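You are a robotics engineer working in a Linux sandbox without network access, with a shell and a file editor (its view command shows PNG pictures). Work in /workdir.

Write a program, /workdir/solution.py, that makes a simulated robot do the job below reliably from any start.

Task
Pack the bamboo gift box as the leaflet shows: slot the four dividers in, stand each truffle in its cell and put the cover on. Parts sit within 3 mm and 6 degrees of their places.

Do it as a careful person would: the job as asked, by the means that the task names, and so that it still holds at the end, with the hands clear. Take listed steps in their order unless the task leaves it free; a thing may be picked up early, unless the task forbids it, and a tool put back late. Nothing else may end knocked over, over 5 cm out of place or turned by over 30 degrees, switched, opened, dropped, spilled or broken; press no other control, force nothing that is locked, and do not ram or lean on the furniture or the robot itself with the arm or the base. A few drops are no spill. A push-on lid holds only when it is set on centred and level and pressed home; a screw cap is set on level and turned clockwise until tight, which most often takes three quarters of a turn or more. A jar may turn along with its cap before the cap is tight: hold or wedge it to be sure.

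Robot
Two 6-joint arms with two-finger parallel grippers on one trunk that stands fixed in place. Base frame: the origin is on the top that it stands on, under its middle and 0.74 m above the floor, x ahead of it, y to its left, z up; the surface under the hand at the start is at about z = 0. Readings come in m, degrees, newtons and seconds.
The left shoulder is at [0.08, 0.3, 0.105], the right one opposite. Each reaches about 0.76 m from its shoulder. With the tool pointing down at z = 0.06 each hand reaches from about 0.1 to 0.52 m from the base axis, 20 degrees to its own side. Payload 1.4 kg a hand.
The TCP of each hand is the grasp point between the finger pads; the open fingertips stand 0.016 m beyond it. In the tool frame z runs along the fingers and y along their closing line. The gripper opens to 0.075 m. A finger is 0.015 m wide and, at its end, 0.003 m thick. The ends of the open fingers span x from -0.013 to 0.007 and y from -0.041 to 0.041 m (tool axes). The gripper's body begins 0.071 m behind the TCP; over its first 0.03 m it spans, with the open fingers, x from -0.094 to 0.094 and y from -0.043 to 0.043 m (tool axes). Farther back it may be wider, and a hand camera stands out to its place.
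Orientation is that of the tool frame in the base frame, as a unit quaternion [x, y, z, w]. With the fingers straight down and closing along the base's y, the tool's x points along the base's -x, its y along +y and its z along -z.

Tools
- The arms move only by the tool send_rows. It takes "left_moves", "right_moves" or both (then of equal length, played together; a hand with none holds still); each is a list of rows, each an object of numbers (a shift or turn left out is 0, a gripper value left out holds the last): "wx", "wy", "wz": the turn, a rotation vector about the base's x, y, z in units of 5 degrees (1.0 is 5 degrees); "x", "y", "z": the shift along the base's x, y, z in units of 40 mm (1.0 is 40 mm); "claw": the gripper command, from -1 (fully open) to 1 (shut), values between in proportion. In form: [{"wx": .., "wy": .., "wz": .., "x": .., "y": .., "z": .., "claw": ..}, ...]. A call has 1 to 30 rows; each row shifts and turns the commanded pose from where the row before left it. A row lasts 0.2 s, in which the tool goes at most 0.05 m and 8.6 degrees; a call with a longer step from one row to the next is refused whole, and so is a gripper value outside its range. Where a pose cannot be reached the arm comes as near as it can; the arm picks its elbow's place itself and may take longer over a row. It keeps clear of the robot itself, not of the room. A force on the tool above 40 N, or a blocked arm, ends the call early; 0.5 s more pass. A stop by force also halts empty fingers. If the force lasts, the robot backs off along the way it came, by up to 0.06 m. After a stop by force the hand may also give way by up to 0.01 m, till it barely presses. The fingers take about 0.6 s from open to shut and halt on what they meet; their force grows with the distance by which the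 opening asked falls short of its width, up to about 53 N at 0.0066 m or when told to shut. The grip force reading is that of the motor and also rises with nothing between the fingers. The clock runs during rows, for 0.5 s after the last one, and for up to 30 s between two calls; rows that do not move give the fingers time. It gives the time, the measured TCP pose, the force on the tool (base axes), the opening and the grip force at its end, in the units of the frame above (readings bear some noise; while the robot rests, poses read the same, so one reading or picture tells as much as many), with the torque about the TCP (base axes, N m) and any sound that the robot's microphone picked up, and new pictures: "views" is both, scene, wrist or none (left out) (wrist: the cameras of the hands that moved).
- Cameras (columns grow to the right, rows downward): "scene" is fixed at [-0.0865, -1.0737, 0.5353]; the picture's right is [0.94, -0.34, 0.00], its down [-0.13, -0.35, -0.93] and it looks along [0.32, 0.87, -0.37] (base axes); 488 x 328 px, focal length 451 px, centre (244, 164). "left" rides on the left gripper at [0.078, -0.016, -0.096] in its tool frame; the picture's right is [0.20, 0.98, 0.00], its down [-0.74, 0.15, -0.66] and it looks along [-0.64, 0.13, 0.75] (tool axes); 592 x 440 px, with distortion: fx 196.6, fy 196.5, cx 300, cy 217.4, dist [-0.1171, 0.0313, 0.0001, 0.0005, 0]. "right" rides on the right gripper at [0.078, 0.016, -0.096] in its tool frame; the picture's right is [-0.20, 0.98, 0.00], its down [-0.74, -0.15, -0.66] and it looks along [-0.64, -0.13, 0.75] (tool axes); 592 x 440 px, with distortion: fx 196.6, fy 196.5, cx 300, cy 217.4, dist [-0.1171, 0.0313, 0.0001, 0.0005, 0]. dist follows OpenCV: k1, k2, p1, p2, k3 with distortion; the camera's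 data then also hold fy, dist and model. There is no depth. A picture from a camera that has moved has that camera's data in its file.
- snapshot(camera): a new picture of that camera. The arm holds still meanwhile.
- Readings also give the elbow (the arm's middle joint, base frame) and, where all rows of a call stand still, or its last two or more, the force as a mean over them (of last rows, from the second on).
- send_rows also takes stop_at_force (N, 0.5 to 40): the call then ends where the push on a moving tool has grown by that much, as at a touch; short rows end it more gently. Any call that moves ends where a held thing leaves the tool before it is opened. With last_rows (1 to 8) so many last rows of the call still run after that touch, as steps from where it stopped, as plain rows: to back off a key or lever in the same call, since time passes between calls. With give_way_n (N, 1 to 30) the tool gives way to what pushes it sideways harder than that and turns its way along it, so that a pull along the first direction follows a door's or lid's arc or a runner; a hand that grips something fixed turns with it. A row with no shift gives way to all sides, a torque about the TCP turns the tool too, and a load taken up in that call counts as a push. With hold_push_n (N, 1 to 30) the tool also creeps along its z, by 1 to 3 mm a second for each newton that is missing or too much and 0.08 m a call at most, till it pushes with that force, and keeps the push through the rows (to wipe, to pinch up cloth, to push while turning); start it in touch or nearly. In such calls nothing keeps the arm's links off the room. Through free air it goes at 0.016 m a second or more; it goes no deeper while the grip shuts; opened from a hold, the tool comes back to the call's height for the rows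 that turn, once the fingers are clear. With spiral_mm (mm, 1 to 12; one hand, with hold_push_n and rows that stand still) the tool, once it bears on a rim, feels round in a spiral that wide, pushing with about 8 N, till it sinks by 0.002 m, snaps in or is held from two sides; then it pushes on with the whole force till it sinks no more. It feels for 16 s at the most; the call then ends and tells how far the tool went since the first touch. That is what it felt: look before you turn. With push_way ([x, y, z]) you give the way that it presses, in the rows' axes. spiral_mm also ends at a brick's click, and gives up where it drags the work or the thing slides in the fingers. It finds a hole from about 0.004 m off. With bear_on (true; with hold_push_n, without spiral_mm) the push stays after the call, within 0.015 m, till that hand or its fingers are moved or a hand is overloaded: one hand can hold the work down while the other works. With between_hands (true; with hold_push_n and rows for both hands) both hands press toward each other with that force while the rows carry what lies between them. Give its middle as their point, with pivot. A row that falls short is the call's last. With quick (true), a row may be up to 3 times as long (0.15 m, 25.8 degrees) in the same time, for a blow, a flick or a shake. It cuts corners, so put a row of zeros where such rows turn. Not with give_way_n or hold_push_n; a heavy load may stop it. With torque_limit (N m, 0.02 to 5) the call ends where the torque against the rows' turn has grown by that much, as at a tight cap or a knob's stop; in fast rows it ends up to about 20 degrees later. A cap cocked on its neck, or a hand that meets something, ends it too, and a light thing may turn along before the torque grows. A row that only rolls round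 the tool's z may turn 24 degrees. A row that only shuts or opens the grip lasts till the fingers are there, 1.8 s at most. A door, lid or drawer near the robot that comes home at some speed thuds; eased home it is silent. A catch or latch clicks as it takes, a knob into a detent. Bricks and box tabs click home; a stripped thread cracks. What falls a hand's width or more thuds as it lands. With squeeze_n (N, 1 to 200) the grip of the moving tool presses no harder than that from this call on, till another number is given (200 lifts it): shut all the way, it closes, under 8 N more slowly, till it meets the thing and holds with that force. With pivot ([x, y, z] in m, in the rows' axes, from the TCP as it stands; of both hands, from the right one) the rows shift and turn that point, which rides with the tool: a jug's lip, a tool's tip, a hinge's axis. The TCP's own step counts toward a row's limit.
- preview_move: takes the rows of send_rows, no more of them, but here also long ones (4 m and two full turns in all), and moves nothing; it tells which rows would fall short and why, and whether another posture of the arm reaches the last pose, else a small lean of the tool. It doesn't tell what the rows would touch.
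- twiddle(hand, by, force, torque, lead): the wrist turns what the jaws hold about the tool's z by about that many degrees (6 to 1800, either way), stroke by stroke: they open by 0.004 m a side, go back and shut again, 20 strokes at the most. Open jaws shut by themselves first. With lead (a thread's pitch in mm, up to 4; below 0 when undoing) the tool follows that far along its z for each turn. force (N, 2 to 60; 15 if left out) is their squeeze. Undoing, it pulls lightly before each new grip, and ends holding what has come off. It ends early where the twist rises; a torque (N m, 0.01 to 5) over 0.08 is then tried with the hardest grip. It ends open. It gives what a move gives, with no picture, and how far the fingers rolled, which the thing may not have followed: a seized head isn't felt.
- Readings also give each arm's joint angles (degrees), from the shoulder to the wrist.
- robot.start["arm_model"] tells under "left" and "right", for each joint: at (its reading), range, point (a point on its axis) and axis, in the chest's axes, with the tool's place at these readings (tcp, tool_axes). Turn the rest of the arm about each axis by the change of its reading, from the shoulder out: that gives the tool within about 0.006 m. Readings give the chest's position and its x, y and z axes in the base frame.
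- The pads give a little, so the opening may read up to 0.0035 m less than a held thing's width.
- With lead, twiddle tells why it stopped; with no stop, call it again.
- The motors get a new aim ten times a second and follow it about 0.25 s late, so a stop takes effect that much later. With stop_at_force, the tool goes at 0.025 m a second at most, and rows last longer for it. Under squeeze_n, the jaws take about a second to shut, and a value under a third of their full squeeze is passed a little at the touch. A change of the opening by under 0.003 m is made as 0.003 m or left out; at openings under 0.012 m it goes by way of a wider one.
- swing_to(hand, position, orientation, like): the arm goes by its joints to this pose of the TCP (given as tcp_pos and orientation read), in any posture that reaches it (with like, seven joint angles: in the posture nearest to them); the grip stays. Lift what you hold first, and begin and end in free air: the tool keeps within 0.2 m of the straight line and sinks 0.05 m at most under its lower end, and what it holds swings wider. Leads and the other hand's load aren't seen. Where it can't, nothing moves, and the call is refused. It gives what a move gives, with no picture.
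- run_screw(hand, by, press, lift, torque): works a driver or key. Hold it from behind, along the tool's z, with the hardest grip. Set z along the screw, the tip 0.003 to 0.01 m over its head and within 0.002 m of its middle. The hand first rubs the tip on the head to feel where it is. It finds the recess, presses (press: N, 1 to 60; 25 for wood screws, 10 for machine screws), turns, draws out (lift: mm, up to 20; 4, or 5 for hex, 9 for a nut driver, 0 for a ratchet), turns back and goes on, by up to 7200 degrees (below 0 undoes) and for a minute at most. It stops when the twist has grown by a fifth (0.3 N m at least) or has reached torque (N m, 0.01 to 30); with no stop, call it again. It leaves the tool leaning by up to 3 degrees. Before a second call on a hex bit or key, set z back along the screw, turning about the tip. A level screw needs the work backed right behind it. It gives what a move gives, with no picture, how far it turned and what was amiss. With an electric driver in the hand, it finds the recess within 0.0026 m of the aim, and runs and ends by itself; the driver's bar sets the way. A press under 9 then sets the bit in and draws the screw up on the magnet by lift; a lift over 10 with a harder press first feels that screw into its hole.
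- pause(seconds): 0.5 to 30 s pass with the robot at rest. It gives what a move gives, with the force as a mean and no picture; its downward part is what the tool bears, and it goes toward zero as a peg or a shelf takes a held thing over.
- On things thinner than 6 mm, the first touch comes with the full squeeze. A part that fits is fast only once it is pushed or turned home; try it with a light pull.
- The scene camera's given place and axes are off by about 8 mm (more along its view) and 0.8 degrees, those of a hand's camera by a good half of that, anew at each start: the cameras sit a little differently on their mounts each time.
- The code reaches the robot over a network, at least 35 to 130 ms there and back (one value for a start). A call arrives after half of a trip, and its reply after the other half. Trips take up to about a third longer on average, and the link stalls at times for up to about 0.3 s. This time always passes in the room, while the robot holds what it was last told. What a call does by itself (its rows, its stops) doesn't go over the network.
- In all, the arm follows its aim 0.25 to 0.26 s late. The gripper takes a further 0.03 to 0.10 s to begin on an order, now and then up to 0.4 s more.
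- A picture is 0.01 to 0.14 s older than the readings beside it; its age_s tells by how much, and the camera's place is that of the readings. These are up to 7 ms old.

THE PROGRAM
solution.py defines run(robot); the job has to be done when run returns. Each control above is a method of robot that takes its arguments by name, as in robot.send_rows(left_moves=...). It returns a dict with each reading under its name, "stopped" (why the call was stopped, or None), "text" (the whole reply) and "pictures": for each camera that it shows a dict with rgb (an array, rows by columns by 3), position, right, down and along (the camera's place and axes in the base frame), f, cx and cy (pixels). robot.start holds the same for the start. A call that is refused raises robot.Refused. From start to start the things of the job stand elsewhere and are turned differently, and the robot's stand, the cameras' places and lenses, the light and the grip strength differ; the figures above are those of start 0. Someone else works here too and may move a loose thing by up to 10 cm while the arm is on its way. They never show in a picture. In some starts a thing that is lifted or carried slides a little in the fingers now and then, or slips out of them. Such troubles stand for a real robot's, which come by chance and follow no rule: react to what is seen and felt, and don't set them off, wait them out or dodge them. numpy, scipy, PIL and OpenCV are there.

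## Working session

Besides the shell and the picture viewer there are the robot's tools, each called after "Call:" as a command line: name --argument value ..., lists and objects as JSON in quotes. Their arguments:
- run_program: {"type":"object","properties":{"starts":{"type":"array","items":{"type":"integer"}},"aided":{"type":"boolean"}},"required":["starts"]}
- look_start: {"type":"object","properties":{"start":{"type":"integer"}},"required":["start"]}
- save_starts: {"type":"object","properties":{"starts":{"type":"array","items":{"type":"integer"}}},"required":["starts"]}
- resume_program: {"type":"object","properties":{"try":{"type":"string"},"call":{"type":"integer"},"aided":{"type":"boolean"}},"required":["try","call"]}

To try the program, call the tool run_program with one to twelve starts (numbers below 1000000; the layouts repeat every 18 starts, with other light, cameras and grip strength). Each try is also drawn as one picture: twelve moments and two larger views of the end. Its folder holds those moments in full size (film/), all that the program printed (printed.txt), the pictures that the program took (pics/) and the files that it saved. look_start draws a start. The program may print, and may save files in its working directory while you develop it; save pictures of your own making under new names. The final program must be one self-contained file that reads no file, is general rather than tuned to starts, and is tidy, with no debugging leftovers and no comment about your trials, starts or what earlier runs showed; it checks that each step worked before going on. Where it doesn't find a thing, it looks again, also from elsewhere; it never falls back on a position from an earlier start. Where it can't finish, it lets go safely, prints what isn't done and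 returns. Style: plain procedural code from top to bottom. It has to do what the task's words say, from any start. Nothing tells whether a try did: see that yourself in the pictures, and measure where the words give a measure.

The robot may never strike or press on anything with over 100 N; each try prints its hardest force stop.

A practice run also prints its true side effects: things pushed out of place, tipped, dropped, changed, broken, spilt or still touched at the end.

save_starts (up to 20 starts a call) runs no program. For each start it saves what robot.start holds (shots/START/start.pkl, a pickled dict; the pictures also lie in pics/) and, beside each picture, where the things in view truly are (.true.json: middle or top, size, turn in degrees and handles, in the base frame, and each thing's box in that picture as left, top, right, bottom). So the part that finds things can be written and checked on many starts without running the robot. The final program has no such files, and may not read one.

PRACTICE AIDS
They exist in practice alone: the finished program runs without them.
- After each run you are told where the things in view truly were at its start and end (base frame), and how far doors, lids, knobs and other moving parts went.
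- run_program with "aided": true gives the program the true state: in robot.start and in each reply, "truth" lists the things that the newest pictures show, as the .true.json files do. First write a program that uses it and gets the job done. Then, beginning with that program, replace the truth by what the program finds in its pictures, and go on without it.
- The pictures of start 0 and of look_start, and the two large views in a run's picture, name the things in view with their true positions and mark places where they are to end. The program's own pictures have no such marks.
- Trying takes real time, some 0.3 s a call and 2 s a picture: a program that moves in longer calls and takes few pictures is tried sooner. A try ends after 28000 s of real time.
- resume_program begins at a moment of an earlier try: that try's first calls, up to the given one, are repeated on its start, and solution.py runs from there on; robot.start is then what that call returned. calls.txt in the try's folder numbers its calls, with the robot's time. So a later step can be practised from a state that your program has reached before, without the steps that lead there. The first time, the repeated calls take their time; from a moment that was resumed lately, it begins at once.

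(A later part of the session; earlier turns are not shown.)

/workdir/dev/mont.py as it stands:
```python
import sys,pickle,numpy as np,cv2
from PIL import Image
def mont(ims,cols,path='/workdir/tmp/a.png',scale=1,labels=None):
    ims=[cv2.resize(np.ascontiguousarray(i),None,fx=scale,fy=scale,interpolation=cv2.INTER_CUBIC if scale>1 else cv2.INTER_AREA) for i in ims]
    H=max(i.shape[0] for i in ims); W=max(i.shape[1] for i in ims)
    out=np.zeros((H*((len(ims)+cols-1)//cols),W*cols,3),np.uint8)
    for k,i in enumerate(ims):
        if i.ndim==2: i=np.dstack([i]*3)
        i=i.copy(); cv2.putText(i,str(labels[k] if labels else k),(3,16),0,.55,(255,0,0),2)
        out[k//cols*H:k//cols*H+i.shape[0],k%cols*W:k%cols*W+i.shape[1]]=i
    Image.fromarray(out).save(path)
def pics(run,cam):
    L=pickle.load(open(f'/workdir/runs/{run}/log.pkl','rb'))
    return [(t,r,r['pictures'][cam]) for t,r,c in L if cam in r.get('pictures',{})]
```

```bash
cd /workdir/dev; cat p/k_cover* p/m_main* dbg.py e8.py e9.py an.py
```

```text
# ---------------------------------------------------------------- the cover

KNOB_GRIP, CARRY = 46 * MM, 0.125
COVER_CORNERS = np.array([(x, y, 0) for x in (-84, 84) for y in (-84, 84)]) * MM


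def seats_for(hold):
    return np.array([shift(z=FLOOR, yaw=quarter * np.pi / 2) @ hold for quarter in range(4)])


def seat_costs(hand, hold):
    return awkwardness(hand, place_of("box") @ seats_for(hold), lambda poses: shift(z=45 * MM) @ poses, 30 * MM, "cover")


def held_cover(picture, hold):
    """The tool's pose in the frame of the cover that it holds."""
    check_hold()
    eye, pivot = ARMS[picture["hand"]]["eye"], adjoint(shift(z=KNOB_GRIP + 5 * MM))
    for scale in (1, 3):
        spread = pivot @ np.diag(scale * np.r_[[3 * MM] * 3, 3 * DEG, 3 * DEG, 5 * DEG]) ** 2 @ pivot.T
        seen, support, _ = track(picture, inv(hold @ eye), COVER, spread)
        if support > 0.45:
            return inv(eye @ seen)
    raise Trouble("the cover isn't to be seen in the hand")


def lower_cover(hand, hold):
    """Lowers the cover that the hand holds over the walls of the box, watching that no corner stays behind."""
    quarter, = easiest(seat_costs(hand, hold), "reach the box with the cover")
    travel(hand, place_of("box") @ seats_for(hold)[quarter], CARRY)
    hold = held_cover(locate(hand, "box"), hold)
    for height, within in ((45, 2), (30, 1), (22, 0.7), (14, 1), (7, 2), (-0.5, 3)):
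        picture = close_in(hand, "box", shift(z=height * MM) @ seats_for(hold)[quarter], within * MM, 6 * MM)
        hold = held_cover(picture, hold)
        if height < 20 and apply(tool_pose(hand) @ inv(hold), COVER_CORNERS)[:, 2].max() > FLOOR + (height + 5) * MM:
            raise Trouble("the cover doesn't go down over the box")


def put_cover():
    hand = min(HANDS, key=lambda one: radius_of(one, place_of("cover")[:3, 3]))
    visit(hand, "cover")
    options = np.array([pointing((0, 0, KNOB_GRIP), yaw, lean * DEG) @ shift(z=-16 * MM)
                        for lean in (0, 10, 18, 24, 30, 36) for yaw in YAWS])
    costs = awkwardness(hand, place_of("cover") @ options, from_behind, WIDE, "cover", COVER_TOP)
    costs = [cost + seat_costs(hand, hold).min() if np.isfinite(cost) else cost for cost, hold in zip(costs, options)]
    hold = options[easiest(costs, "carry the cover to the box")]
    travel(hand, place_of("cover") @ from_behind(hold), 0.11)
    grip(hand, WIDE)
    close_in(hand, "cover", from_behind(hold), 2 * MM)
    close_in(hand, "cover", hold, 1.2 * MM, 6 * MM)
    take(hand, "cover", 8 * MM, 26 * MM, 25)
    look(hand)
    rise(hand, CARRY)
    hold = held_cover(look(hand), hold)
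    tool, level = tool_pose(hand), place_of("cover") @ hold
    inward = around(hand, min(0.33, radius_of(hand, tool[:3, 3])), bearing_of(hand, tool[:3, 3]), CARRY)
    move(hand, shift(*(inward - level)[:3, 3]) @ level, stride=25 * MM)
    insist(lambda: lower_cover(hand, held_cover(look(hand), hold)), hand, CARRY)
    let_go(hand, WIDE)
    WORLD["covered"] = True
    move(hand, eased(hand, from_behind(tool_pose(hand))), stride=10 * MM)
    look(hand)
    rise(hand, CARRY)
# ---------------------------------------------------------------- the job

def look_around():
    pictures = {}
    for hand in HANDS:
        pictures[hand] = survey(hand)
        find_fingertips(pictures[hand])
    find_leaflet(pictures["left"] + pictures["right"])
    for name in PLACES:
        if not any([study(pictures[hand], name) for hand in HANDS if hand == "left" or name == "box"]):
            raise Trouble("the %s is not to be found" % name)
    find_leaflet(pictures["left"] + pictures["right"])
    list_truffles(pictures["left"] + pictures["right"])


def keep_at(step, done, turns):
    """Repeats a step till its work is done; after trouble it lets go and starts the step afresh."""
    for _ in range(turns):
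        try:
            step()
        except Trouble as trouble:
            print("Trouble:", trouble)
            give_back()
        if done():
            return
    raise Trouble("there was too much trouble")


def job():
    look_around()
    keep_at(put_divider, lambda: WORLD["slotted"] == 4, 7)
    keep_at(put_truffle, lambda: len(WORLD["filled"]) == len(CELLS), 20)
    keep_at(put_cover, lambda: WORLD["covered"], 4)
    for hand in HANDS:
        park(hand)
import pickle, time
np.set_printoptions(precision=1, suppress=True, linewidth=200)
LOG=[]
def show(x):
    x=np.asarray(x); x=untwist(x) if x.ndim==2 else x
    return np.r_[x[:3]*1e3,x[3:]/DEG].round(1)
def keep(tag,hand,picture,**k):
    LOG.append(dict(tag=tag,hand=hand,pic={a:b for a,b in picture.items() if a not in('image','mask')},cam=links(hand)[7],tool=tool_pose(hand),width=ARMS[hand]['width'],truth=WORLD['truth'],angles=ARMS[hand]['angles'].copy(),time=WORLD['reply']['time_s'],call=len(CALLS)-1,world={a:__import__('copy').deepcopy(WORLD.get(a)) for a in('waiting','slotted','filled','loose','taken','leaflet','spread')},**k))
CALLS=[]
class Tap:
    def __init__(s,r): s.r=r; s.start=r.start; s.Refused=r.Refused; WORLD['truth']=r.start.get('truth'); CALLS.append(('start',{},r.start))
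    def __getattr__(s,n):
        def f(**k):
            try: a=getattr(s.r,n)(**k)
            except s.r.Refused as e: CALLS.append((n,k,str(e))); raise
            if a.get('truth'): WORLD['truth']=a['truth']
            b=dict(a)
            if 'pictures' in b: b['pictures']={c:dict(p) for c,p in b['pictures'].items()}
            CALLS.append((n,k,b)); return a
        return f
def save():
    pickle.dump(LOG,open('log.pkl','wb')); pickle.dump(CALLS,open('calls.pkl','wb'))
def truths(name=None):
    for r in (WORLD['truth'],WORLD['robot'].start['truth']):
        a=[t for t in r if name is None or name in t['name']]
        if a: return a
def spy():
    G=globals(); tr,lk,mv=track,look,move
    def track2(picture,guess,blocks,spread):
        r=tr(picture,guess,blocks,spread); OUT.write(f"   track n{len(blocks)} pic{picture.get('id')} sup {r[1]:.2f} innov {show(inv(guess)@r[0])}\n"); return r
    def look2(hand):
        p=lk(hand); p['id']=len(LOG); import sys; keep(sys._getframe(1).f_code.co_name+'<'+sys._getframe(2).f_code.co_name,hand,p,state=WORLD['state'].copy(),eye=ARMS[hand]['eye']); return p
    def move2(hand,goal,*a,**k):
        n=len(CALLS); r=mv(hand,goal,*a,**k); import sys
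        OUT.write(f"t{r['time_s']} c{len(CALLS)-1} {sys._getframe(1).f_code.co_name} {hand} x{len(CALLS)-n} to {goal[:3,3]*1e3} miss {show(inv(tool_pose(hand))@goal)} F{r[hand+'_wrist_force']} w{r[hand+'_grip_width']*1e3:.1f} {r['stopped'] or ''} {'OOR' if 'out of reach' in r['text'] else ''}\n"); OUT.flush(); return r
    st=see_truffle
    def see2(picture,kind,near,*a,**k):
        r=st(picture,kind,near,*a,**k); import sys; who=sys._getframe(1).f_code.co_name
        if who!='spot_truffles':
            OUT.write(f"   {who} {kind} pic{picture.get('id')} "+(f"{r['middle']*1e3} d{(r['middle']-near)*1e3} tilt {tilt_of(r['axis'])/DEG:.0f} s{r['score']:.2f}" if r else 'None')+'\n')
            LOG[picture['id']].setdefault('seen',[]).append((who,kind,near,r))
        return r
    gr=grip
    def grip2(hand,width,**k):
        gr(hand,width,**k); OUT.write(f"t{WORLD['reply']['time_s']} c{len(CALLS)-1} grip {hand} {width*1e3:.0f} -> {ARMS[hand]['width']*1e3:.1f} force {WORLD['reply'][hand+'_gripper_force']}\n")
    do,sc=dot_off,see_in_cell
    def do2(picture,cell):
        r=do(picture,cell); OUT.write(f"   dot_off {cell} pic{picture.get('id')} {r*1e3} true {true_off(cell)}\n"); return r
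    def sc2(picture,cell):
        r=sc(picture,cell); OUT.write(f"   in_cell {cell} pic{picture.get('id')} off {r[1]*1e3:.1f} {(apply(inv(place_of('box')),r[0]['middle'])-cell_middle(cell))*1e3 if r[0] else None} true {true_off(cell)}\n"); return r
    G.update(dot_off=do2,see_in_cell=sc2)
    G.update(track=track2,look=look2,move=move2,see_truffle=see2,grip=grip2)
OUT=open('trace.txt','w')
def say(*a): print(*a); print('>>>',*a,file=OUT); OUT.flush()
def tpose(t):
    return shift(*t['centre'],t['yaw']*DEG)
def verdict(): print('done',WORLD['slotted'],len(WORLD['filled']),WORLD.get('covered'))
_print=print
def print(*a,**k):
    _print(*a,**k)
    if 'file' not in k: _print('>>>',*a,file=OUT); OUT.flush()
def say(*a): print(*a)

def true_off(cell):
    T=WORLD['truth']
    if not T: return None
    b=[t for t in T if 'gift' in t['name']]; u=[t for t in T if 'truffle' in t['name']]
    if not b or not u: return None
    yaw=b[0]['yaw']*DEG; yaw=yaw_of(place_of('box'))+wrap(yaw-yaw_of(place_of('box')),np.pi/2)
    B=shift(*b[0]['centre'][:2],0,yaw); d=[apply(inv(B),t['centre'])-cell_middle(cell) for t in u]; k=np.argmin(norm(d,axis=1))
    return f"{d[k]*1e3} tilt {u[k].get('tilt')}"
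def run(robot):
    set_up(Tap(robot)); spy()
    try: job()
    except Trouble as e: say('GAVE UP',e)
    finally: save()
    verdict()
def run(robot):
    set_up(Tap(robot)); spy()
    try:
        look_around(); keep_at(put_cover, lambda: WORLD["covered"], 1)
        for hand in HANDS: park(hand)
    except Trouble as e: say('GAVE UP',e)
    finally: save()
    verdict()
import sys,pickle,glob; sys.path.insert(0,'/workdir/dev')
from mont import mont
import numpy as np
np.set_printoptions(precision=1, suppress=True, linewidth=200)
for f in sorted(glob.glob('/workdir/dev/p/[a-y]_*.py')): exec(compile(open(f).read(),f,'exec'))
def log(run): return pickle.load(open(glob.glob(f'/workdir/runs/{run}*/log.pkl')[0],'rb'))
def show(x):
    x=np.asarray(x); x=untwist(x) if x.ndim==2 else x
    return np.r_[x[:3]*1e3,x[3:]/DEG].round(1)
def crop(im,uv,r):
    u,v=np.round(uv).astype(int); return cv2.copyMakeBorder(im,200,200,200,200,0)[max(v+200-r,0):v+200+r,max(u+200-r,0):u+200+r]
def load(run):
    """set the library up on a recorded run; returns the log with pictures in the library's form"""
    C=pickle.load(open(glob.glob(f'/workdir/runs/{run}*/calls.pkl')[0],'rb'))
    class R: start=C[0][2]
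    set_up(R); L=log(run)
    for e in L:
        if 'pic' in e: e['pic'].update(hand=e['hand'],angles=e['angles'],width=e['width']); prepare(e['pic'])
    return L
def masked(p,sc=1):
    im=(255*(p['rgb']/255.)**.7).astype(np.uint8); m=p['mask'].astype(np.uint8); im[m!=cv2.erode(m,np.ones((3,3)))]=(0,255,0); return im
def scatter(x,y,c=None,W=240,H=200,xr=None,yr=None,t=''):
    im=np.full((H,W,3),255,np.uint8); xr=xr or (min(x),max(x)); yr=yr or (min(y),max(y))
    f=lambda a,b:(int((a-xr[0])/(xr[1]-xr[0])*(W-10)+5),int(H-5-(b-yr[0])/(yr[1]-yr[0])*(H-10)))
    cv2.line(im,f(xr[0],0),f(xr[1],0),(150,)*3); cv2.line(im,f(0,yr[0]),f(0,yr[1]),(150,)*3); im[0]=im[:,0]=0
    for i,(a,b) in enumerate(zip(x,y)): k=i/len(x) if c is None else c[i]; cv2.circle(im,f(a,b),2,(int(255*k),0,int(255*(1-k))),-1)
    cv2.putText(im,t+' y%.2f..%.2f'%yr,(30,12),0,.4,(0,0,0)); return im
```

```bash
cd /workdir; ls runs | tail -8; ls runs/025_start0 | head -20; cat tmp/v2.py tmp/pv.py tmp/tr.sh tmp/mkset.py tmp/tev.py tmp/lay.py
```

```text
023_start4
024_start0
024_start1
024_start7
025_start0
025_start1
025_start7
025_start8
calls.pkl
calls.txt
film
film.png
log.pkl
pics
printed.txt
solution.py
trace.txt
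exec(open('/workdir/dev/an.py').read())
L=load(sys.argv[1]); ims=[]
for k in map(int,sys.argv[2:]):
    e=L[k]; p=e['pic']; WORLD['state']=e['state']; ARMS[e['hand']]['eye']=e['eye']; mask_hand(p)
    im=cv2.resize(masked(p)[0:300,190:410],None,fx=1.8,fy=1.8,interpolation=cv2.INTER_CUBIC); cv2.putText(im,f"{k} {e['tag']} t{e['time']}",(4,14),0,.5,(255,0,0)); ims.append(im)
while len(ims)%4: ims.append(ims[0]*0)
cv2.imwrite('/workdir/tmp/m.png',np.vstack([np.hstack(ims[i:i+4]) for i in range(0,len(ims),4)])[...,::-1])
# patches with the fit drawn: RUN:pic ...
exec(open('/workdir/dev/an.py').read())
ims=[]; cur=None
for a in sys.argv[1:]:
    run,ks=a.split(':'); L=load(run)
    for k in map(int,ks.split(',')):
        e=L[k]; p=e['pic']; ARMS[e['hand']]['eye']=e['eye']; mask_hand(p); WORLD['state']=e['state']
        who,kind,near,r=e['seen'][0]
        if who=='see_in_cell': WORLD.update({k:v for k,v in e['world'].items()}); loosen('box',.0007,.005); sight(p,'box')
        P=patch_at(p,near); im=np.ascontiguousarray(cv2.resize((np.clip(P['colours']*.8,0,1)**.8*255).astype(np.uint8),None,fx=2,fy=2))
        if r:
            for q in contour(P,r['middle'],r['axis'])[0][::2]: cv2.circle(im,(int(q[0]*2+1),int(q[1]*2+1)),1,(0,160,0),-1)
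            q=in_patch(P,r['middle']+DOT*r['axis']); cv2.circle(im,(int(q[0]*2+1),int(q[1]*2+1)),1,(0,255,255),-1)
        cv2.putText(im,f"{k} {tilt_of(r['axis'])/DEG if r else -1:.0f}",(4,14),0,.5,(255,0,0)); ims.append(im)
while len(ims)%5: ims.append(ims[0]*0)
cv2.imwrite('/workdir/tmp/m.png',np.vstack([np.hstack(ims[i:i+5]) for i in range(0,len(ims),5)])[...,::-1])
#!/bin/sh
# compact trace: RUN from to
grep -v "track n" /workdir/runs/$1/trace.txt | awk -v a=$2 -v b=$3 '/^t[0-9]/{t=substr($1,2)+0} t>=a&&t<=b' | sed -E 's/miss \[ *([-0-9.]+) +([-0-9.]+) +([-0-9.]+)[^]]*\]/m\1,\2,\3/; s/F\[[^,]*,[^,]*, /Fz/; s/ +/ /g; s/(left|right) x/x/' | cut -c1-120
# close views of truffles with truth -> tmp/tset.pkl
exec(open('/workdir/dev/an.py').read())
S=[]
for run in ('013_start4','013_start3','013_start2'):
    L=load(run)
    for k,e in enumerate(L):
        for who,kind,near,r in e.get('seen',[])[:1]:
            p=e['pic']; ARMS[e['hand']]['eye']=e['eye']; mask_hand(p); WORLD['state']=e['state'].copy(); WORLD.update(e['world'])
            if who=='see_in_cell': loosen('box',.0007,.005); sight(p,'box')
            T=[t for t in e['truth'] if kind in t['name']]
            t=min(T,key=lambda t:norm(t['centre']-near)) if T else None
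            b=[t for t in e['truth'] if 'gift' in t['name']]
            rel=None
            if b and t:
                b=b[0]; B=shift(*b['centre'][:2],0,yaw_of(place_of('box'))+wrap(b['yaw']*DEG-yaw_of(place_of('box')),np.pi/2)); rel=apply(place_of('box')@inv(B),t['centre'])
            S.append(dict(run=run[-1],k=k,who=who,kind=kind,near=near,old=r,true=t,rel=rel,cam=camera_of(p),box=place_of('box'),pic=p))
pickle.dump(S,open('/workdir/tmp/tset.pkl','wb')); print(len(S))
exec(open('/workdir/dev/an.py').read())
import time
S=pickle.load(open('/workdir/tmp/tset.pkl','rb')); ims=[]; t0=time.time(); E=[]
want=sys.argv[1:]
for s in S:
    camera_of=lambda p:s['cam']; place_of=lambda n:s['box']; name=f"{s['run']}:{s['k']}"
    r=see_truffle(s['pic'],s['kind'],s['near'],12*MM); t=s['true']; cell='cell' in s['who']
    tr=s['rel'] if cell else np.array(t['centre'])
    d=(r['middle']-tr)*1e3 if r else None
    odd=not r or abs(d[2])>1.2 or abs(tilt_of(r['axis'])/DEG-t['tilt'])>5 or (cell and norm(d[:2])>1.3) or r['score']<1.1
    if r and cell and not odd: E.append(apply(inv(along(s['cam'][:3,2],[0,0,0])),d*[1,1,0])[:2])
    if odd: print(name,s['kind'],s['who'][4:],'true z',round(t['centre'][2]*1e3),'tilt',t['tilt'],'->',f"{d} tilt {tilt_of(r['axis'])/DEG:.0f} s{r['score']:.2f}" if r else f"None near off {(s['near']-tr)*1e3}")
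    if name in want or (odd and want==['odd']):
        P=patch_at(s['pic'],s['near']); im=np.ascontiguousarray(cv2.resize((np.clip(P['colours']*.8,0,1)**.8*255).astype(np.uint8),None,fx=1.5,fy=1.5))
        if r:
            for q in contour(P,r['middle'],r['axis'])[0][::2]: cv2.circle(im,(int(q[0]*1.5+1),int(q[1]*1.5+1)),1,(0,160,0),-1)
            q=in_patch(P,r['middle']+DOT*r['axis']); cv2.circle(im,(int(q[0]*1.5+1),int(q[1]*1.5+1)),1,(0,255,255),-1)
        cv2.putText(im,f"{name} {tilt_of(r['axis'])/DEG if r else -1:.0f}",(4,14),0,.5,(255,0,0)); ims.append(im)
print('cell errors mean',np.mean(E,0),'sd',np.std(E,0),len(E),'time',(time.time()-t0)/len(S))
if ims:
    while len(ims)%6: ims.append(ims[0]*0)
    cv2.imwrite('/workdir/tmp/m.png',np.vstack([np.hstack(ims[i:i+6]) for i in range(0,len(ims),6)])[...,::-1])
import json,glob,numpy as np,cv2,pickle
LAY={}
for s in range(18):
    T=[]
    for f in glob.glob(f'/workdir/shots/{s}/pics/*.true.json'):
        for t in json.load(open(f))['things']:
            if not any(u['name']==t['name'] and np.allclose(u['centre'],t['centre'],atol=2e-3) for u in T): T.append(t)
    LAY[s]=T
if __name__=='__main__':
    ims=[]
    for s,T in LAY.items():
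        im=np.full((330,440,3),235,np.uint8); f=lambda p:(int(220-p[1]*400),int(310-p[0]*400))
        for b in((.08,.3),(.08,-.3)):
            cv2.circle(im,f(b),8,(0,0,0),-1)
            for r in (.46,.54): cv2.circle(im,f(b),int(r*400),(180,180,180))
        cv2.circle(im,f((0,0)),22,(0,0,0))
        for t in T:
            c=t['centre']
            if 'truffle' in t['name']:
                col={'d':(20,30,60),'w':(255,255,255),'p':(150,100,255)}[t['name'][0]]
                cv2.circle(im,f(c),5,col,-1); cv2.circle(im,f(c),5 if t['tilt']<10 else 8,(0,0,0) if t['tilt']<10 else (0,0,255) if t['tilt']>45 else (255,0,0))
            else:
                a=np.radians(t['yaw']); R=np.array([[np.cos(a),-np.sin(a)],[np.sin(a),np.cos(a)]])
                P=[f(c[:2]+R@(np.array(t['size'][:2])*k/2)) for k in((1,1),(1,-1),(-1,-1),(-1,1))]
                cv2.polylines(im,[np.array(P)],True,(0,90,160))
        cv2.putText(im,str(s)+' n%d'%sum('truffle' in t['name'] for t in T),(5,20),0,.6,(0,0,0)); im[0]=im[:,0]=0
        if T: ims.append(im)
        print(s,len(T),sorted(set(t['name'] for t in T))[-1:], [(t['tilt']) for t in T if 'truffle' in t['name'] and t['tilt']>3])
    while len(ims)%4: ims.append(ims[0]*0)
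    cv2.imwrite('/workdir/tmp/lay.png',np.vstack([np.hstack(ims[i:i+4]) for i in range(0,len(ims),4)]))
```

View /workdir/start0/pics/000_scene.png

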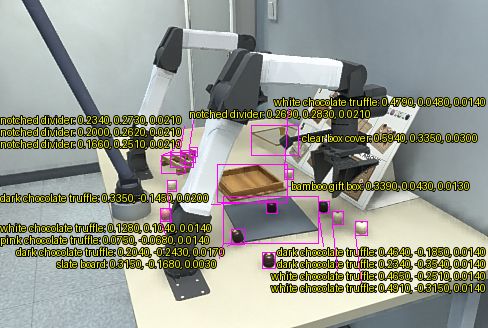

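```bash
cd /workdir; python tmp/lay.py; grep -n ">>>" runs/025_start0/trace.txt | head -40; cat runs/025_start0/printed.txt | head -30
```

```text
0 16 ['white chocolate truffle'] [22]
1 16 ['white chocolate truffle'] []
2 16 ['white chocolate truffle'] [19]
3 16 ['white chocolate truffle'] [84]
4 16 ['white chocolate truffle'] []
5 0 [] []
6 16 ['white chocolate truffle'] []
7 16 ['white chocolate truffle'] []
8 16 ['white chocolate truffle'] [18]
9 0 [] []
10 16 ['white chocolate truffle'] []
11 16 ['white chocolate truffle'] []
12 16 ['white chocolate truffle'] []
13 16 ['white chocolate truffle'] []
14 16 ['white chocolate truffle'] [21, 16]
15 16 ['white chocolate truffle'] []
16 0 [] []
17 16 ['white chocolate truffle'] []
190:>>> Trouble: the truffle has slipped out of the fingers
665:>>> Trouble: there is no way to take the pink truffle
822:>>> Trouble: the truffle has slipped out of the fingers
863:>>> GAVE UP there was too much trouble
864:>>> done 4 7 False
Trouble: the truffle has slipped out of the fingers
Trouble: there is no way to take the pink truffle
Trouble: the truffle has slipped out of the fingers
GAVE UP there was too much trouble
done 4 7 False
```

View /workdir/tmp/lay.png

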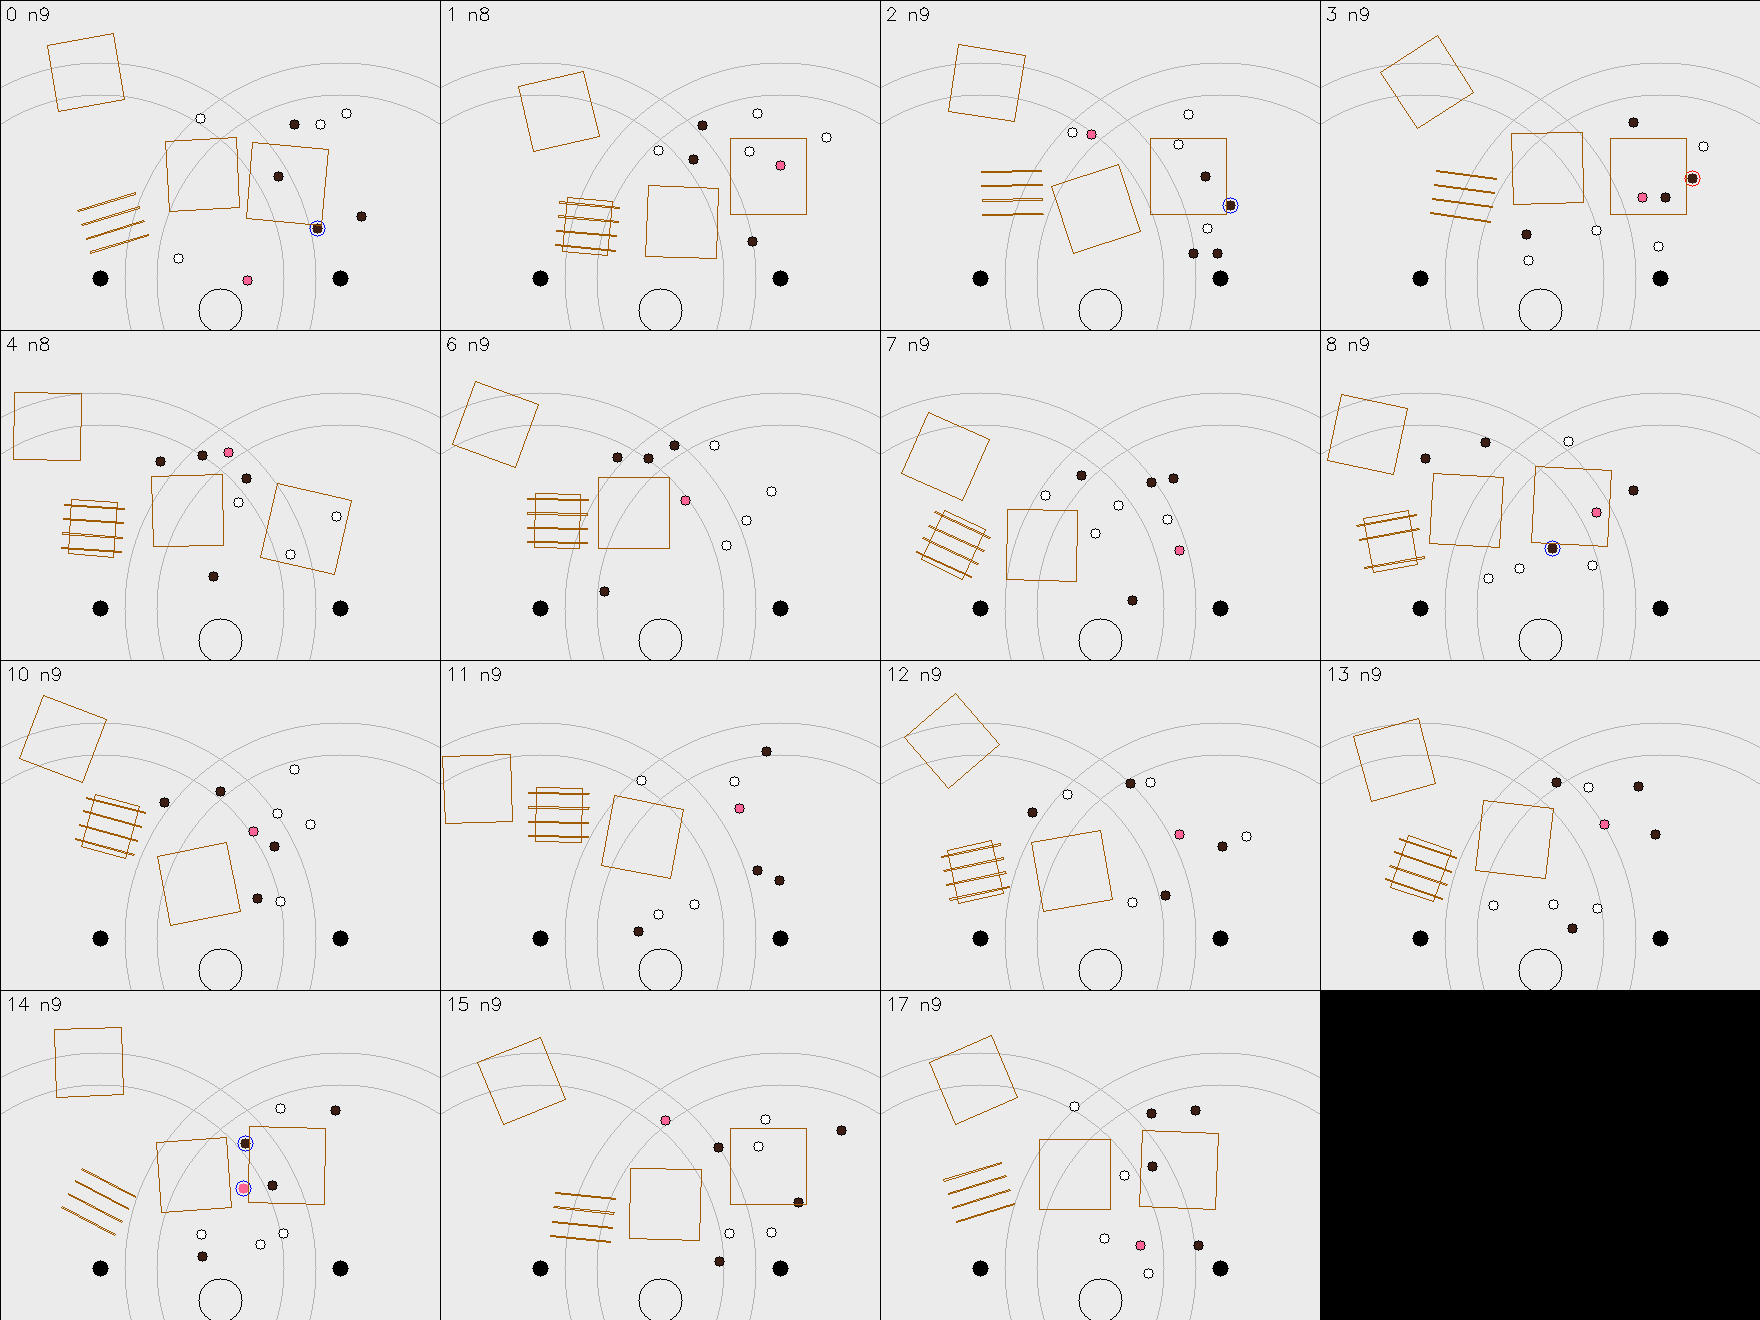

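```bash
cd /workdir; ls shots/5 shots/9 2>&1 | head; sed -n 600,760p runs/025_start0/trace.txt | grep -v "track n" | sed -E 's/miss \[ *([-0-9.]+) +([-0-9.]+) +([-0-9.]+)[^]]*\]/m\1,\2,\3/; s/F\[[^,]*,[^,]*, /Fz/; s/ +/ /g; s/(left|right) x/x/' | cut -c1-120 | head -110
```

```text
shots/5:
pics
start.pkl

shots/9:
pics
start.pkl
t807.1 c817 travel x1 to [185.9 34.6 90. ] m1.6,-0.,0.1 Fz0.5] w40.8 
t807.9 c818 grip left 41 -> 40.8 force 0.1
t809.0 c819 pick_truffle x1 to [175.3 19.9 66.2] m0.5,-0.8,-1. Fz1.8] w40.8 
 see_again pink pic251 [163.4 0.8 13. ] d[1.2 0.4 0.1] tilt 90 s1.64
t811.8 c824 pick_truffle x2 to [179.3 9.5 56.9] m-0.6,0.3,0.8 Fz1.7] w40.8 
 see_again pink pic252 [163.2 1.8 13. ] d[-0.2 1. 0. ] tilt 90 s1.65
t813.8 c826 pick_truffle x1 to [166.5 3.6 25. ] m0.4,0.9,0.5 Fz1.5] w40.8 
 see_again pink pic253 [163.4 1.2 13. ] d[ 0.2 -0.6 0. ] tilt 92 s1.64
t815.5 c828 grip left 23 -> 23.8 force 5.9
t817.1 c830 pick_truffle x1 to [180.1 10.1 55.7] m-0.4,-0.4,-0.2 Fz-1.3] w23.8 
t818.4 c832 rise x1 to [179.5 10.2 90. ] m0.5,-0.6,-1.3 Fz-2.1] w23.8 
t819.5 c833 travel x1 to [175.2 13. 90. ] m2.1,-0.2,-0.5 Fz0.1] w23.8 
t820.8 c835 set_aside x1 to [175.2 13. 58.4] m0.2,0.7,0.1 Fz1.0] w23.8 
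t822.7 c836 set_aside x1 to [175.2 13. 30.4] m-0.4,-0.8,1. Fz7.0] w23.8 
t824.6 c838 grip left 41 -> 40.8 force 0.1
t826.2 c840 set_aside x1 to [191.3 23.7 61.3] m-0.8,-0.4,-0.7 Fz-2.5] w40.8 
t828.0 c843 rise x1 to [190.2 23.5 90. ] m0.9,0.9,-0.9 Fz-2.0] w40.8 
t832.3 c844 travel x1 to [169.2 11.3 96.5] m-4.2,0.,0.9 Fz0.6] w40.8 
t833.1 c845 grip left 41 -> 40.8 force 0.1
t834.2 c846 pick_truffle x1 to [169.2 11.3 73.5] m0.5,0.7,1.2 Fz1.6] w40.8 
 see_again pink pic258 [155.8 2.4 13. ] d[-14.2 -7.6 -1. ] tilt 95 s1.64
t835.7 c850 rise x1 to [168.9 10.6 90. ] m-0.6,0.1,-0.6 Fz-2.6] w40.8 
t839.7 c851 travel x1 to [181.2 37.6 90. ] m1.3,-0.3,-1.2 Fz0.2] w40.8 
t840.4 c852 grip left 41 -> 40.8 force 0.0
t841.6 c853 pick_truffle x1 to [169.9 22.5 65.7] m0.5,-1.,-0.2 Fz2.3] w40.8 
 see_again pink pic259 [156.3 3.7 13. ] d[0.5 1.2 0. ] tilt 92 s1.64
t843.3 c857 pick_truffle x1 to [167. 23.3 54.9] m0.9,-0.1,-1.1 Fz0.6] w40.8 
 see_again pink pic260 [156.8 3.8 13. ] d[0.5 0.2 0. ] tilt 88 s1.64
t845.2 c859 pick_truffle x1 to [158.7 8.6 24.5] m-0.1,0.4,0.7 Fz2.5] w40.8 
 see_again pink pic261 [156.7 4.6 13. ] d[-0.1 0.7 0. ] tilt 92 s1.63
t847.3 c861 grip left 23 -> 25.2 force 2.7
t848.9 c863 pick_truffle x1 to [169.2 23.5 53.8] m1.3,-0.8,-1.1 Fz-2.3] w25.2 
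t850.2 c865 rise x1 to [169.7 24.2 90. ] m0.3,-0.6,0.5 Fz-2.9] w25.2 
t851.5 c866 travel x1 to [174.7 12.7 90. ] m0.9,0.6,-0.6 Fz-1.0] w25.2 
t852.8 c868 set_aside x1 to [174.7 12.7 58.7] m-0.8,0.2,0.7 Fz1.7] w25.2 
t854.7 c869 set_aside x1 to [174.7 12.7 30.7] m-0.6,-0.8,-0. Fz5.3] w25.2 
t856.6 c871 grip left 41 -> 41.1 force 0.0
t858.2 c873 set_aside x1 to [189.8 22.8 60.8] m0.,0.4,-0.4 Fz-3.1] w41.1 
t860.1 c876 rise x1 to [189.8 22.4 90. ] m0.7,0.9,0.3 Fz-2.1] w41.1 
t864.2 c877 travel x1 to [169.2 11.3 96.5] m-3.5,0.5,0.4 Fz0.9] w41.1 
t865.0 c878 grip left 41 -> 41.1 force 0.0
t866.2 c879 pick_truffle x1 to [169.2 11.3 73.5] m-0.1,1.,0. Fz1.6] w41.1 
 see_again pink pic266 [159.3 2.3 13. ] d[-10.7 -7.7 -1. ] tilt 94 s1.64
t867.8 c883 rise x1 to [168.4 10.8 90. ] m-0.1,-0.,0. Fz-1.5] w41.1 
t871.8 c884 travel x1 to [183.4 37.2 90. ] m1.6,-0.4,-0.9 Fz-1.9] w41.1 
t872.6 c885 grip left 41 -> 41.1 force 0.0
t873.8 c886 pick_truffle x1 to [172.7 22.2 66. ] m0.2,1.9,0.7 Fz2.2] w41.1 
 see_again pink pic267 [159.7 4.7 13. ] d[0.4 2.4 0. ] tilt 91 s1.64
t875.7 c890 pick_truffle x1 to [175.9 13.7 56.8] m-0.8,0.3,-0.2 Fz0.1] w41.1 
 see_again pink pic268 [158.9 6.3 13. ] d[-0.8 1.6 -0. ] tilt 85 s1.63
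t878.6 c893 pick_truffle x2 to [162.3 8.2 25. ] m-0.3,-0.1,-0.1 Fz-1.5] w41.1 
 see_again pink pic269 [160. 5.5 13.1] d[ 1.1 -0.8 0.1] tilt 94 s1.64
t880.5 c895 grip left 23 -> 25.5 force 1.1
t882.1 c897 pick_truffle x1 to [174.6 15.5 56.4] m0.7,-1.5,-1.1 Fz-3.0] w25.5 
t883.4 c899 rise x1 to [174. 16.9 90. ] m-0.5,-0.6,-0.2 Fz-2.8] w25.5 
t884.6 c900 travel x1 to [174.2 12.4 90. ] m1.9,-1.1,-1.1 Fz0.2] w25.5 
t885.8 c902 set_aside x1 to [174.2 12.4 58.4] m-0.,1.1,-0.6 Fz1.6] w25.5 
t887.8 c903 set_aside x1 to [174.2 12.4 30.4] m-0.3,-0.2,0.3 Fz1.9] w25.5 
t888.8 c905 grip left 41 -> 40.5 force 0.0
t890.4 c907 set_aside x1 to [190.2 21.9 60.1] m-1.6,0.,-0.9 Fz-2.5] w40.5 
t892.2 c910 rise x1 to [188.7 20.9 90. ] m0.8,-0.7,-0.5 Fz-2.8] w40.5 
t896.4 c911 travel x1 to [169.2 11.3 96.5] m-3.2,0.7,1.5 Fz1.3] w40.5 
t897.2 c912 grip left 41 -> 40.5 force 0.1
t898.5 c913 pick_truffle x1 to [169.2 11.3 73.5] m0.2,-0.,1.9 Fz0.6] w40.5 
 see_again pink pic274 [151.5 -4.2 13. ] d[-18.5 -14.2 -1. ] tilt 84 s1.56
>>> Trouble: there is no way to take the pink truffle
t899.9 c915 rise x1 to [169.3 11.4 90. ] m-0.6,-0.5,-0.5 Fz-1.6] w40.5 
t904.1 c916 travel x1 to [446.5 403.5 130. ] m-0.8,-4.2,1.3 Fz0.3] w40.5 
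t906.5 c918 travel x1 to [436. 163.2 130. ] m0.7,2.1,1.4 Fz-2.8] w40.5 
t908.9 c920 travel x1 to [272.1 -39.2 130. ] m4.6,0.7,0.1 Fz-3.4] w40.5 
t911.4 c922 travel x1 to [ 77.5 100.8 130. ] m3.5,1.4,-0.8 Fz1.3] w40.5 
t913.8 c924 travel x1 to [208.7 166.2 130. ] m-3.5,-1.1,1.3 Fz-1.0] w40.5 
t916.2 c926 travel x1 to [259.3 317.4 130. ] m-2.9,-1.9,0.8 Fz-0.4] w40.5 
t918.7 c928 park x1 to [220.8 491.5 120. ] m0.7,-2.2,0.4 Fz-1.9] w40.5 
t920.9 c929 travel x1 to [ 422.6 -469. 130. ] m-0.2,-2.4,0.6 Fz-3.7] w41.1 
t922.9 c931 travel x1 to [ 458.6 -265.1 130. ] m0.2,-1.7,-0.9 Fz-2.5] w41.1 
t924.9 c933 travel x1 to [387.8 -70.6 130. ] m2.,-1.3,-1.7 Fz-0.4] w41.1 
t927.2 c935 travel x1 to [229.1 62.5 130. ] m-1.4,1.,2.4 Fz0.2] w41.1 
t929.4 c937 travel x1 to [ 109.3 -116.5 130. ] m2.8,0.7,-0.7 Fz1.5] w41.1 
t931.6 c939 travel x1 to [ 215.7 -191. 130. ] m-1.5,0.6,0. Fz1.3] w41.1 
t933.9 c941 travel x1 to [ 249.4 -316.6 130. ] m-1.4,2.,-0.2 Fz-1.7] w41.1 
t936.3 c943 travel x1 to [ 182.2 -445.5 130. ] m-2.1,0.4,0.1 Fz0.0] w41.1 
t941.4 c945 travel x1 to [328. 23.5 125. ] m-0.3,-0.9,-3.4 Fz-2.7] w41.1 
t958.0 c947 park x1 to [ 220.8 -491.5 120. ] m3.1,-1.1,-1.8 Fz1.4] w41.1 
t963.0 c950 travel x1 to [459. 54.6 92.9] m-0.9,4.1,-0.5 Fz-2.4] w40.5 
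t963.8 c951 grip left 41 -> 40.5 force 0.0
t966.9 c954 pick_truffle x3 to [467.3 49.8 71.2] m-2.2,-0.6,-1.9 Fz1.7] w40.5 
 see_again white pic290 [481.3 42.1 14. ] d[ 1.4 -0.4 0. ] tilt 0 s1.34
t968.7 c958 pick_truffle x1 to [468.7 49.4 59.2] m-0.7,0.,-0.1 Fz1.3] w40.5 
 see_again white pic291 [479.6 42.6 14. ] d[-1.7 0.5 0. ] tilt 0 s1.32
t970.6 c960 pick_truffle x1 to [475.4 45. 25.6] m-0.5,0.6,0.7 Fz2.3] w40.5 
 see_again white pic292 [478.7 41.9 14. ] d[-1. -0.7 0. ] tilt 0 s1.52
t972.6 c962 grip left 23 -> 25.2 force 2.1
t974.2 c964 pick_truffle x1 to [466.1 49.4 58.7] m-1.9,-0.4,-3.8 Fz-3.3] w25.2 
t975.5 c966 rise x1 to [465.7 50.1 90. ] m-0.,0.2,1.6 Fz-2.2] w25.2 
t978.5 c967 travel x1 to [182. -99.5 90. ] m0.7,-0.5,-2.4 Fz0.5] w25.2 
t979.7 c969 set_aside x1 to [182. -99.5 59.8] m0.7,0.9,0. Fz0.9] w25.2 
t981.7 c970 set_aside x1 to [182. -99.5 31.8] m0.6,1.6,1.9 Fz2.2] w25.2 
t982.7 c972 grip left 41 -> 41.1 force 0.1
t984.4 c974 set_aside x1 to [193. -98. 66.7] m-0.4,-0.,-1.7 Fz-2.5] w41.1 
t986.2 c977 rise x1 to [192.2 -98.2 90. ] m-0.4,0.8,-1.8 Fz-2.5] w41.1 
t988.3 c978 travel x1 to [178.6 -99.6 96.5] m-1.8,-0.4,0. Fz-1.7] w41.1 
t989.0 c979 grip left 41 -> 41.1 force 0.1
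t990.2 c980 pick_truffle x1 to [178.6 -99.6 73.5] m0.4,1.2,-0.1 Fz0.7] w41.1 
 see_again white pic297 [ 164.6 -107. 14. ] d[-15.4 -7. 0. ] tilt 0 s1.47
t993.3 c985 pick_truffle x2 to [ 163.2 -106.6 61.5] m-0.4,0.3,-0.9 Fz0.2] w41.1 
 see_again white pic298 [ 164.7 -106.6 14. ] d[0. 0.4 0. ] tilt 0 s1.63
t996.2 c988 pick_truffle x2 to [ 163.2 -106.2 26.5] m-0.3,-0.,1.2 Fz1.3] w41.1 
 see_again white pic299 [ 164.4 -106.1 14. ] d[-0.2 0.5 0. ] tilt 0 s1.57
t998.1 c990 grip left 23 -> 25.5 force 2.4
```

```bash
cd /workdir; python tmp/v2.py 025_start0 251 252 253 254 255 256 257 258 259 261 262 264
```

```text
(no output)
```

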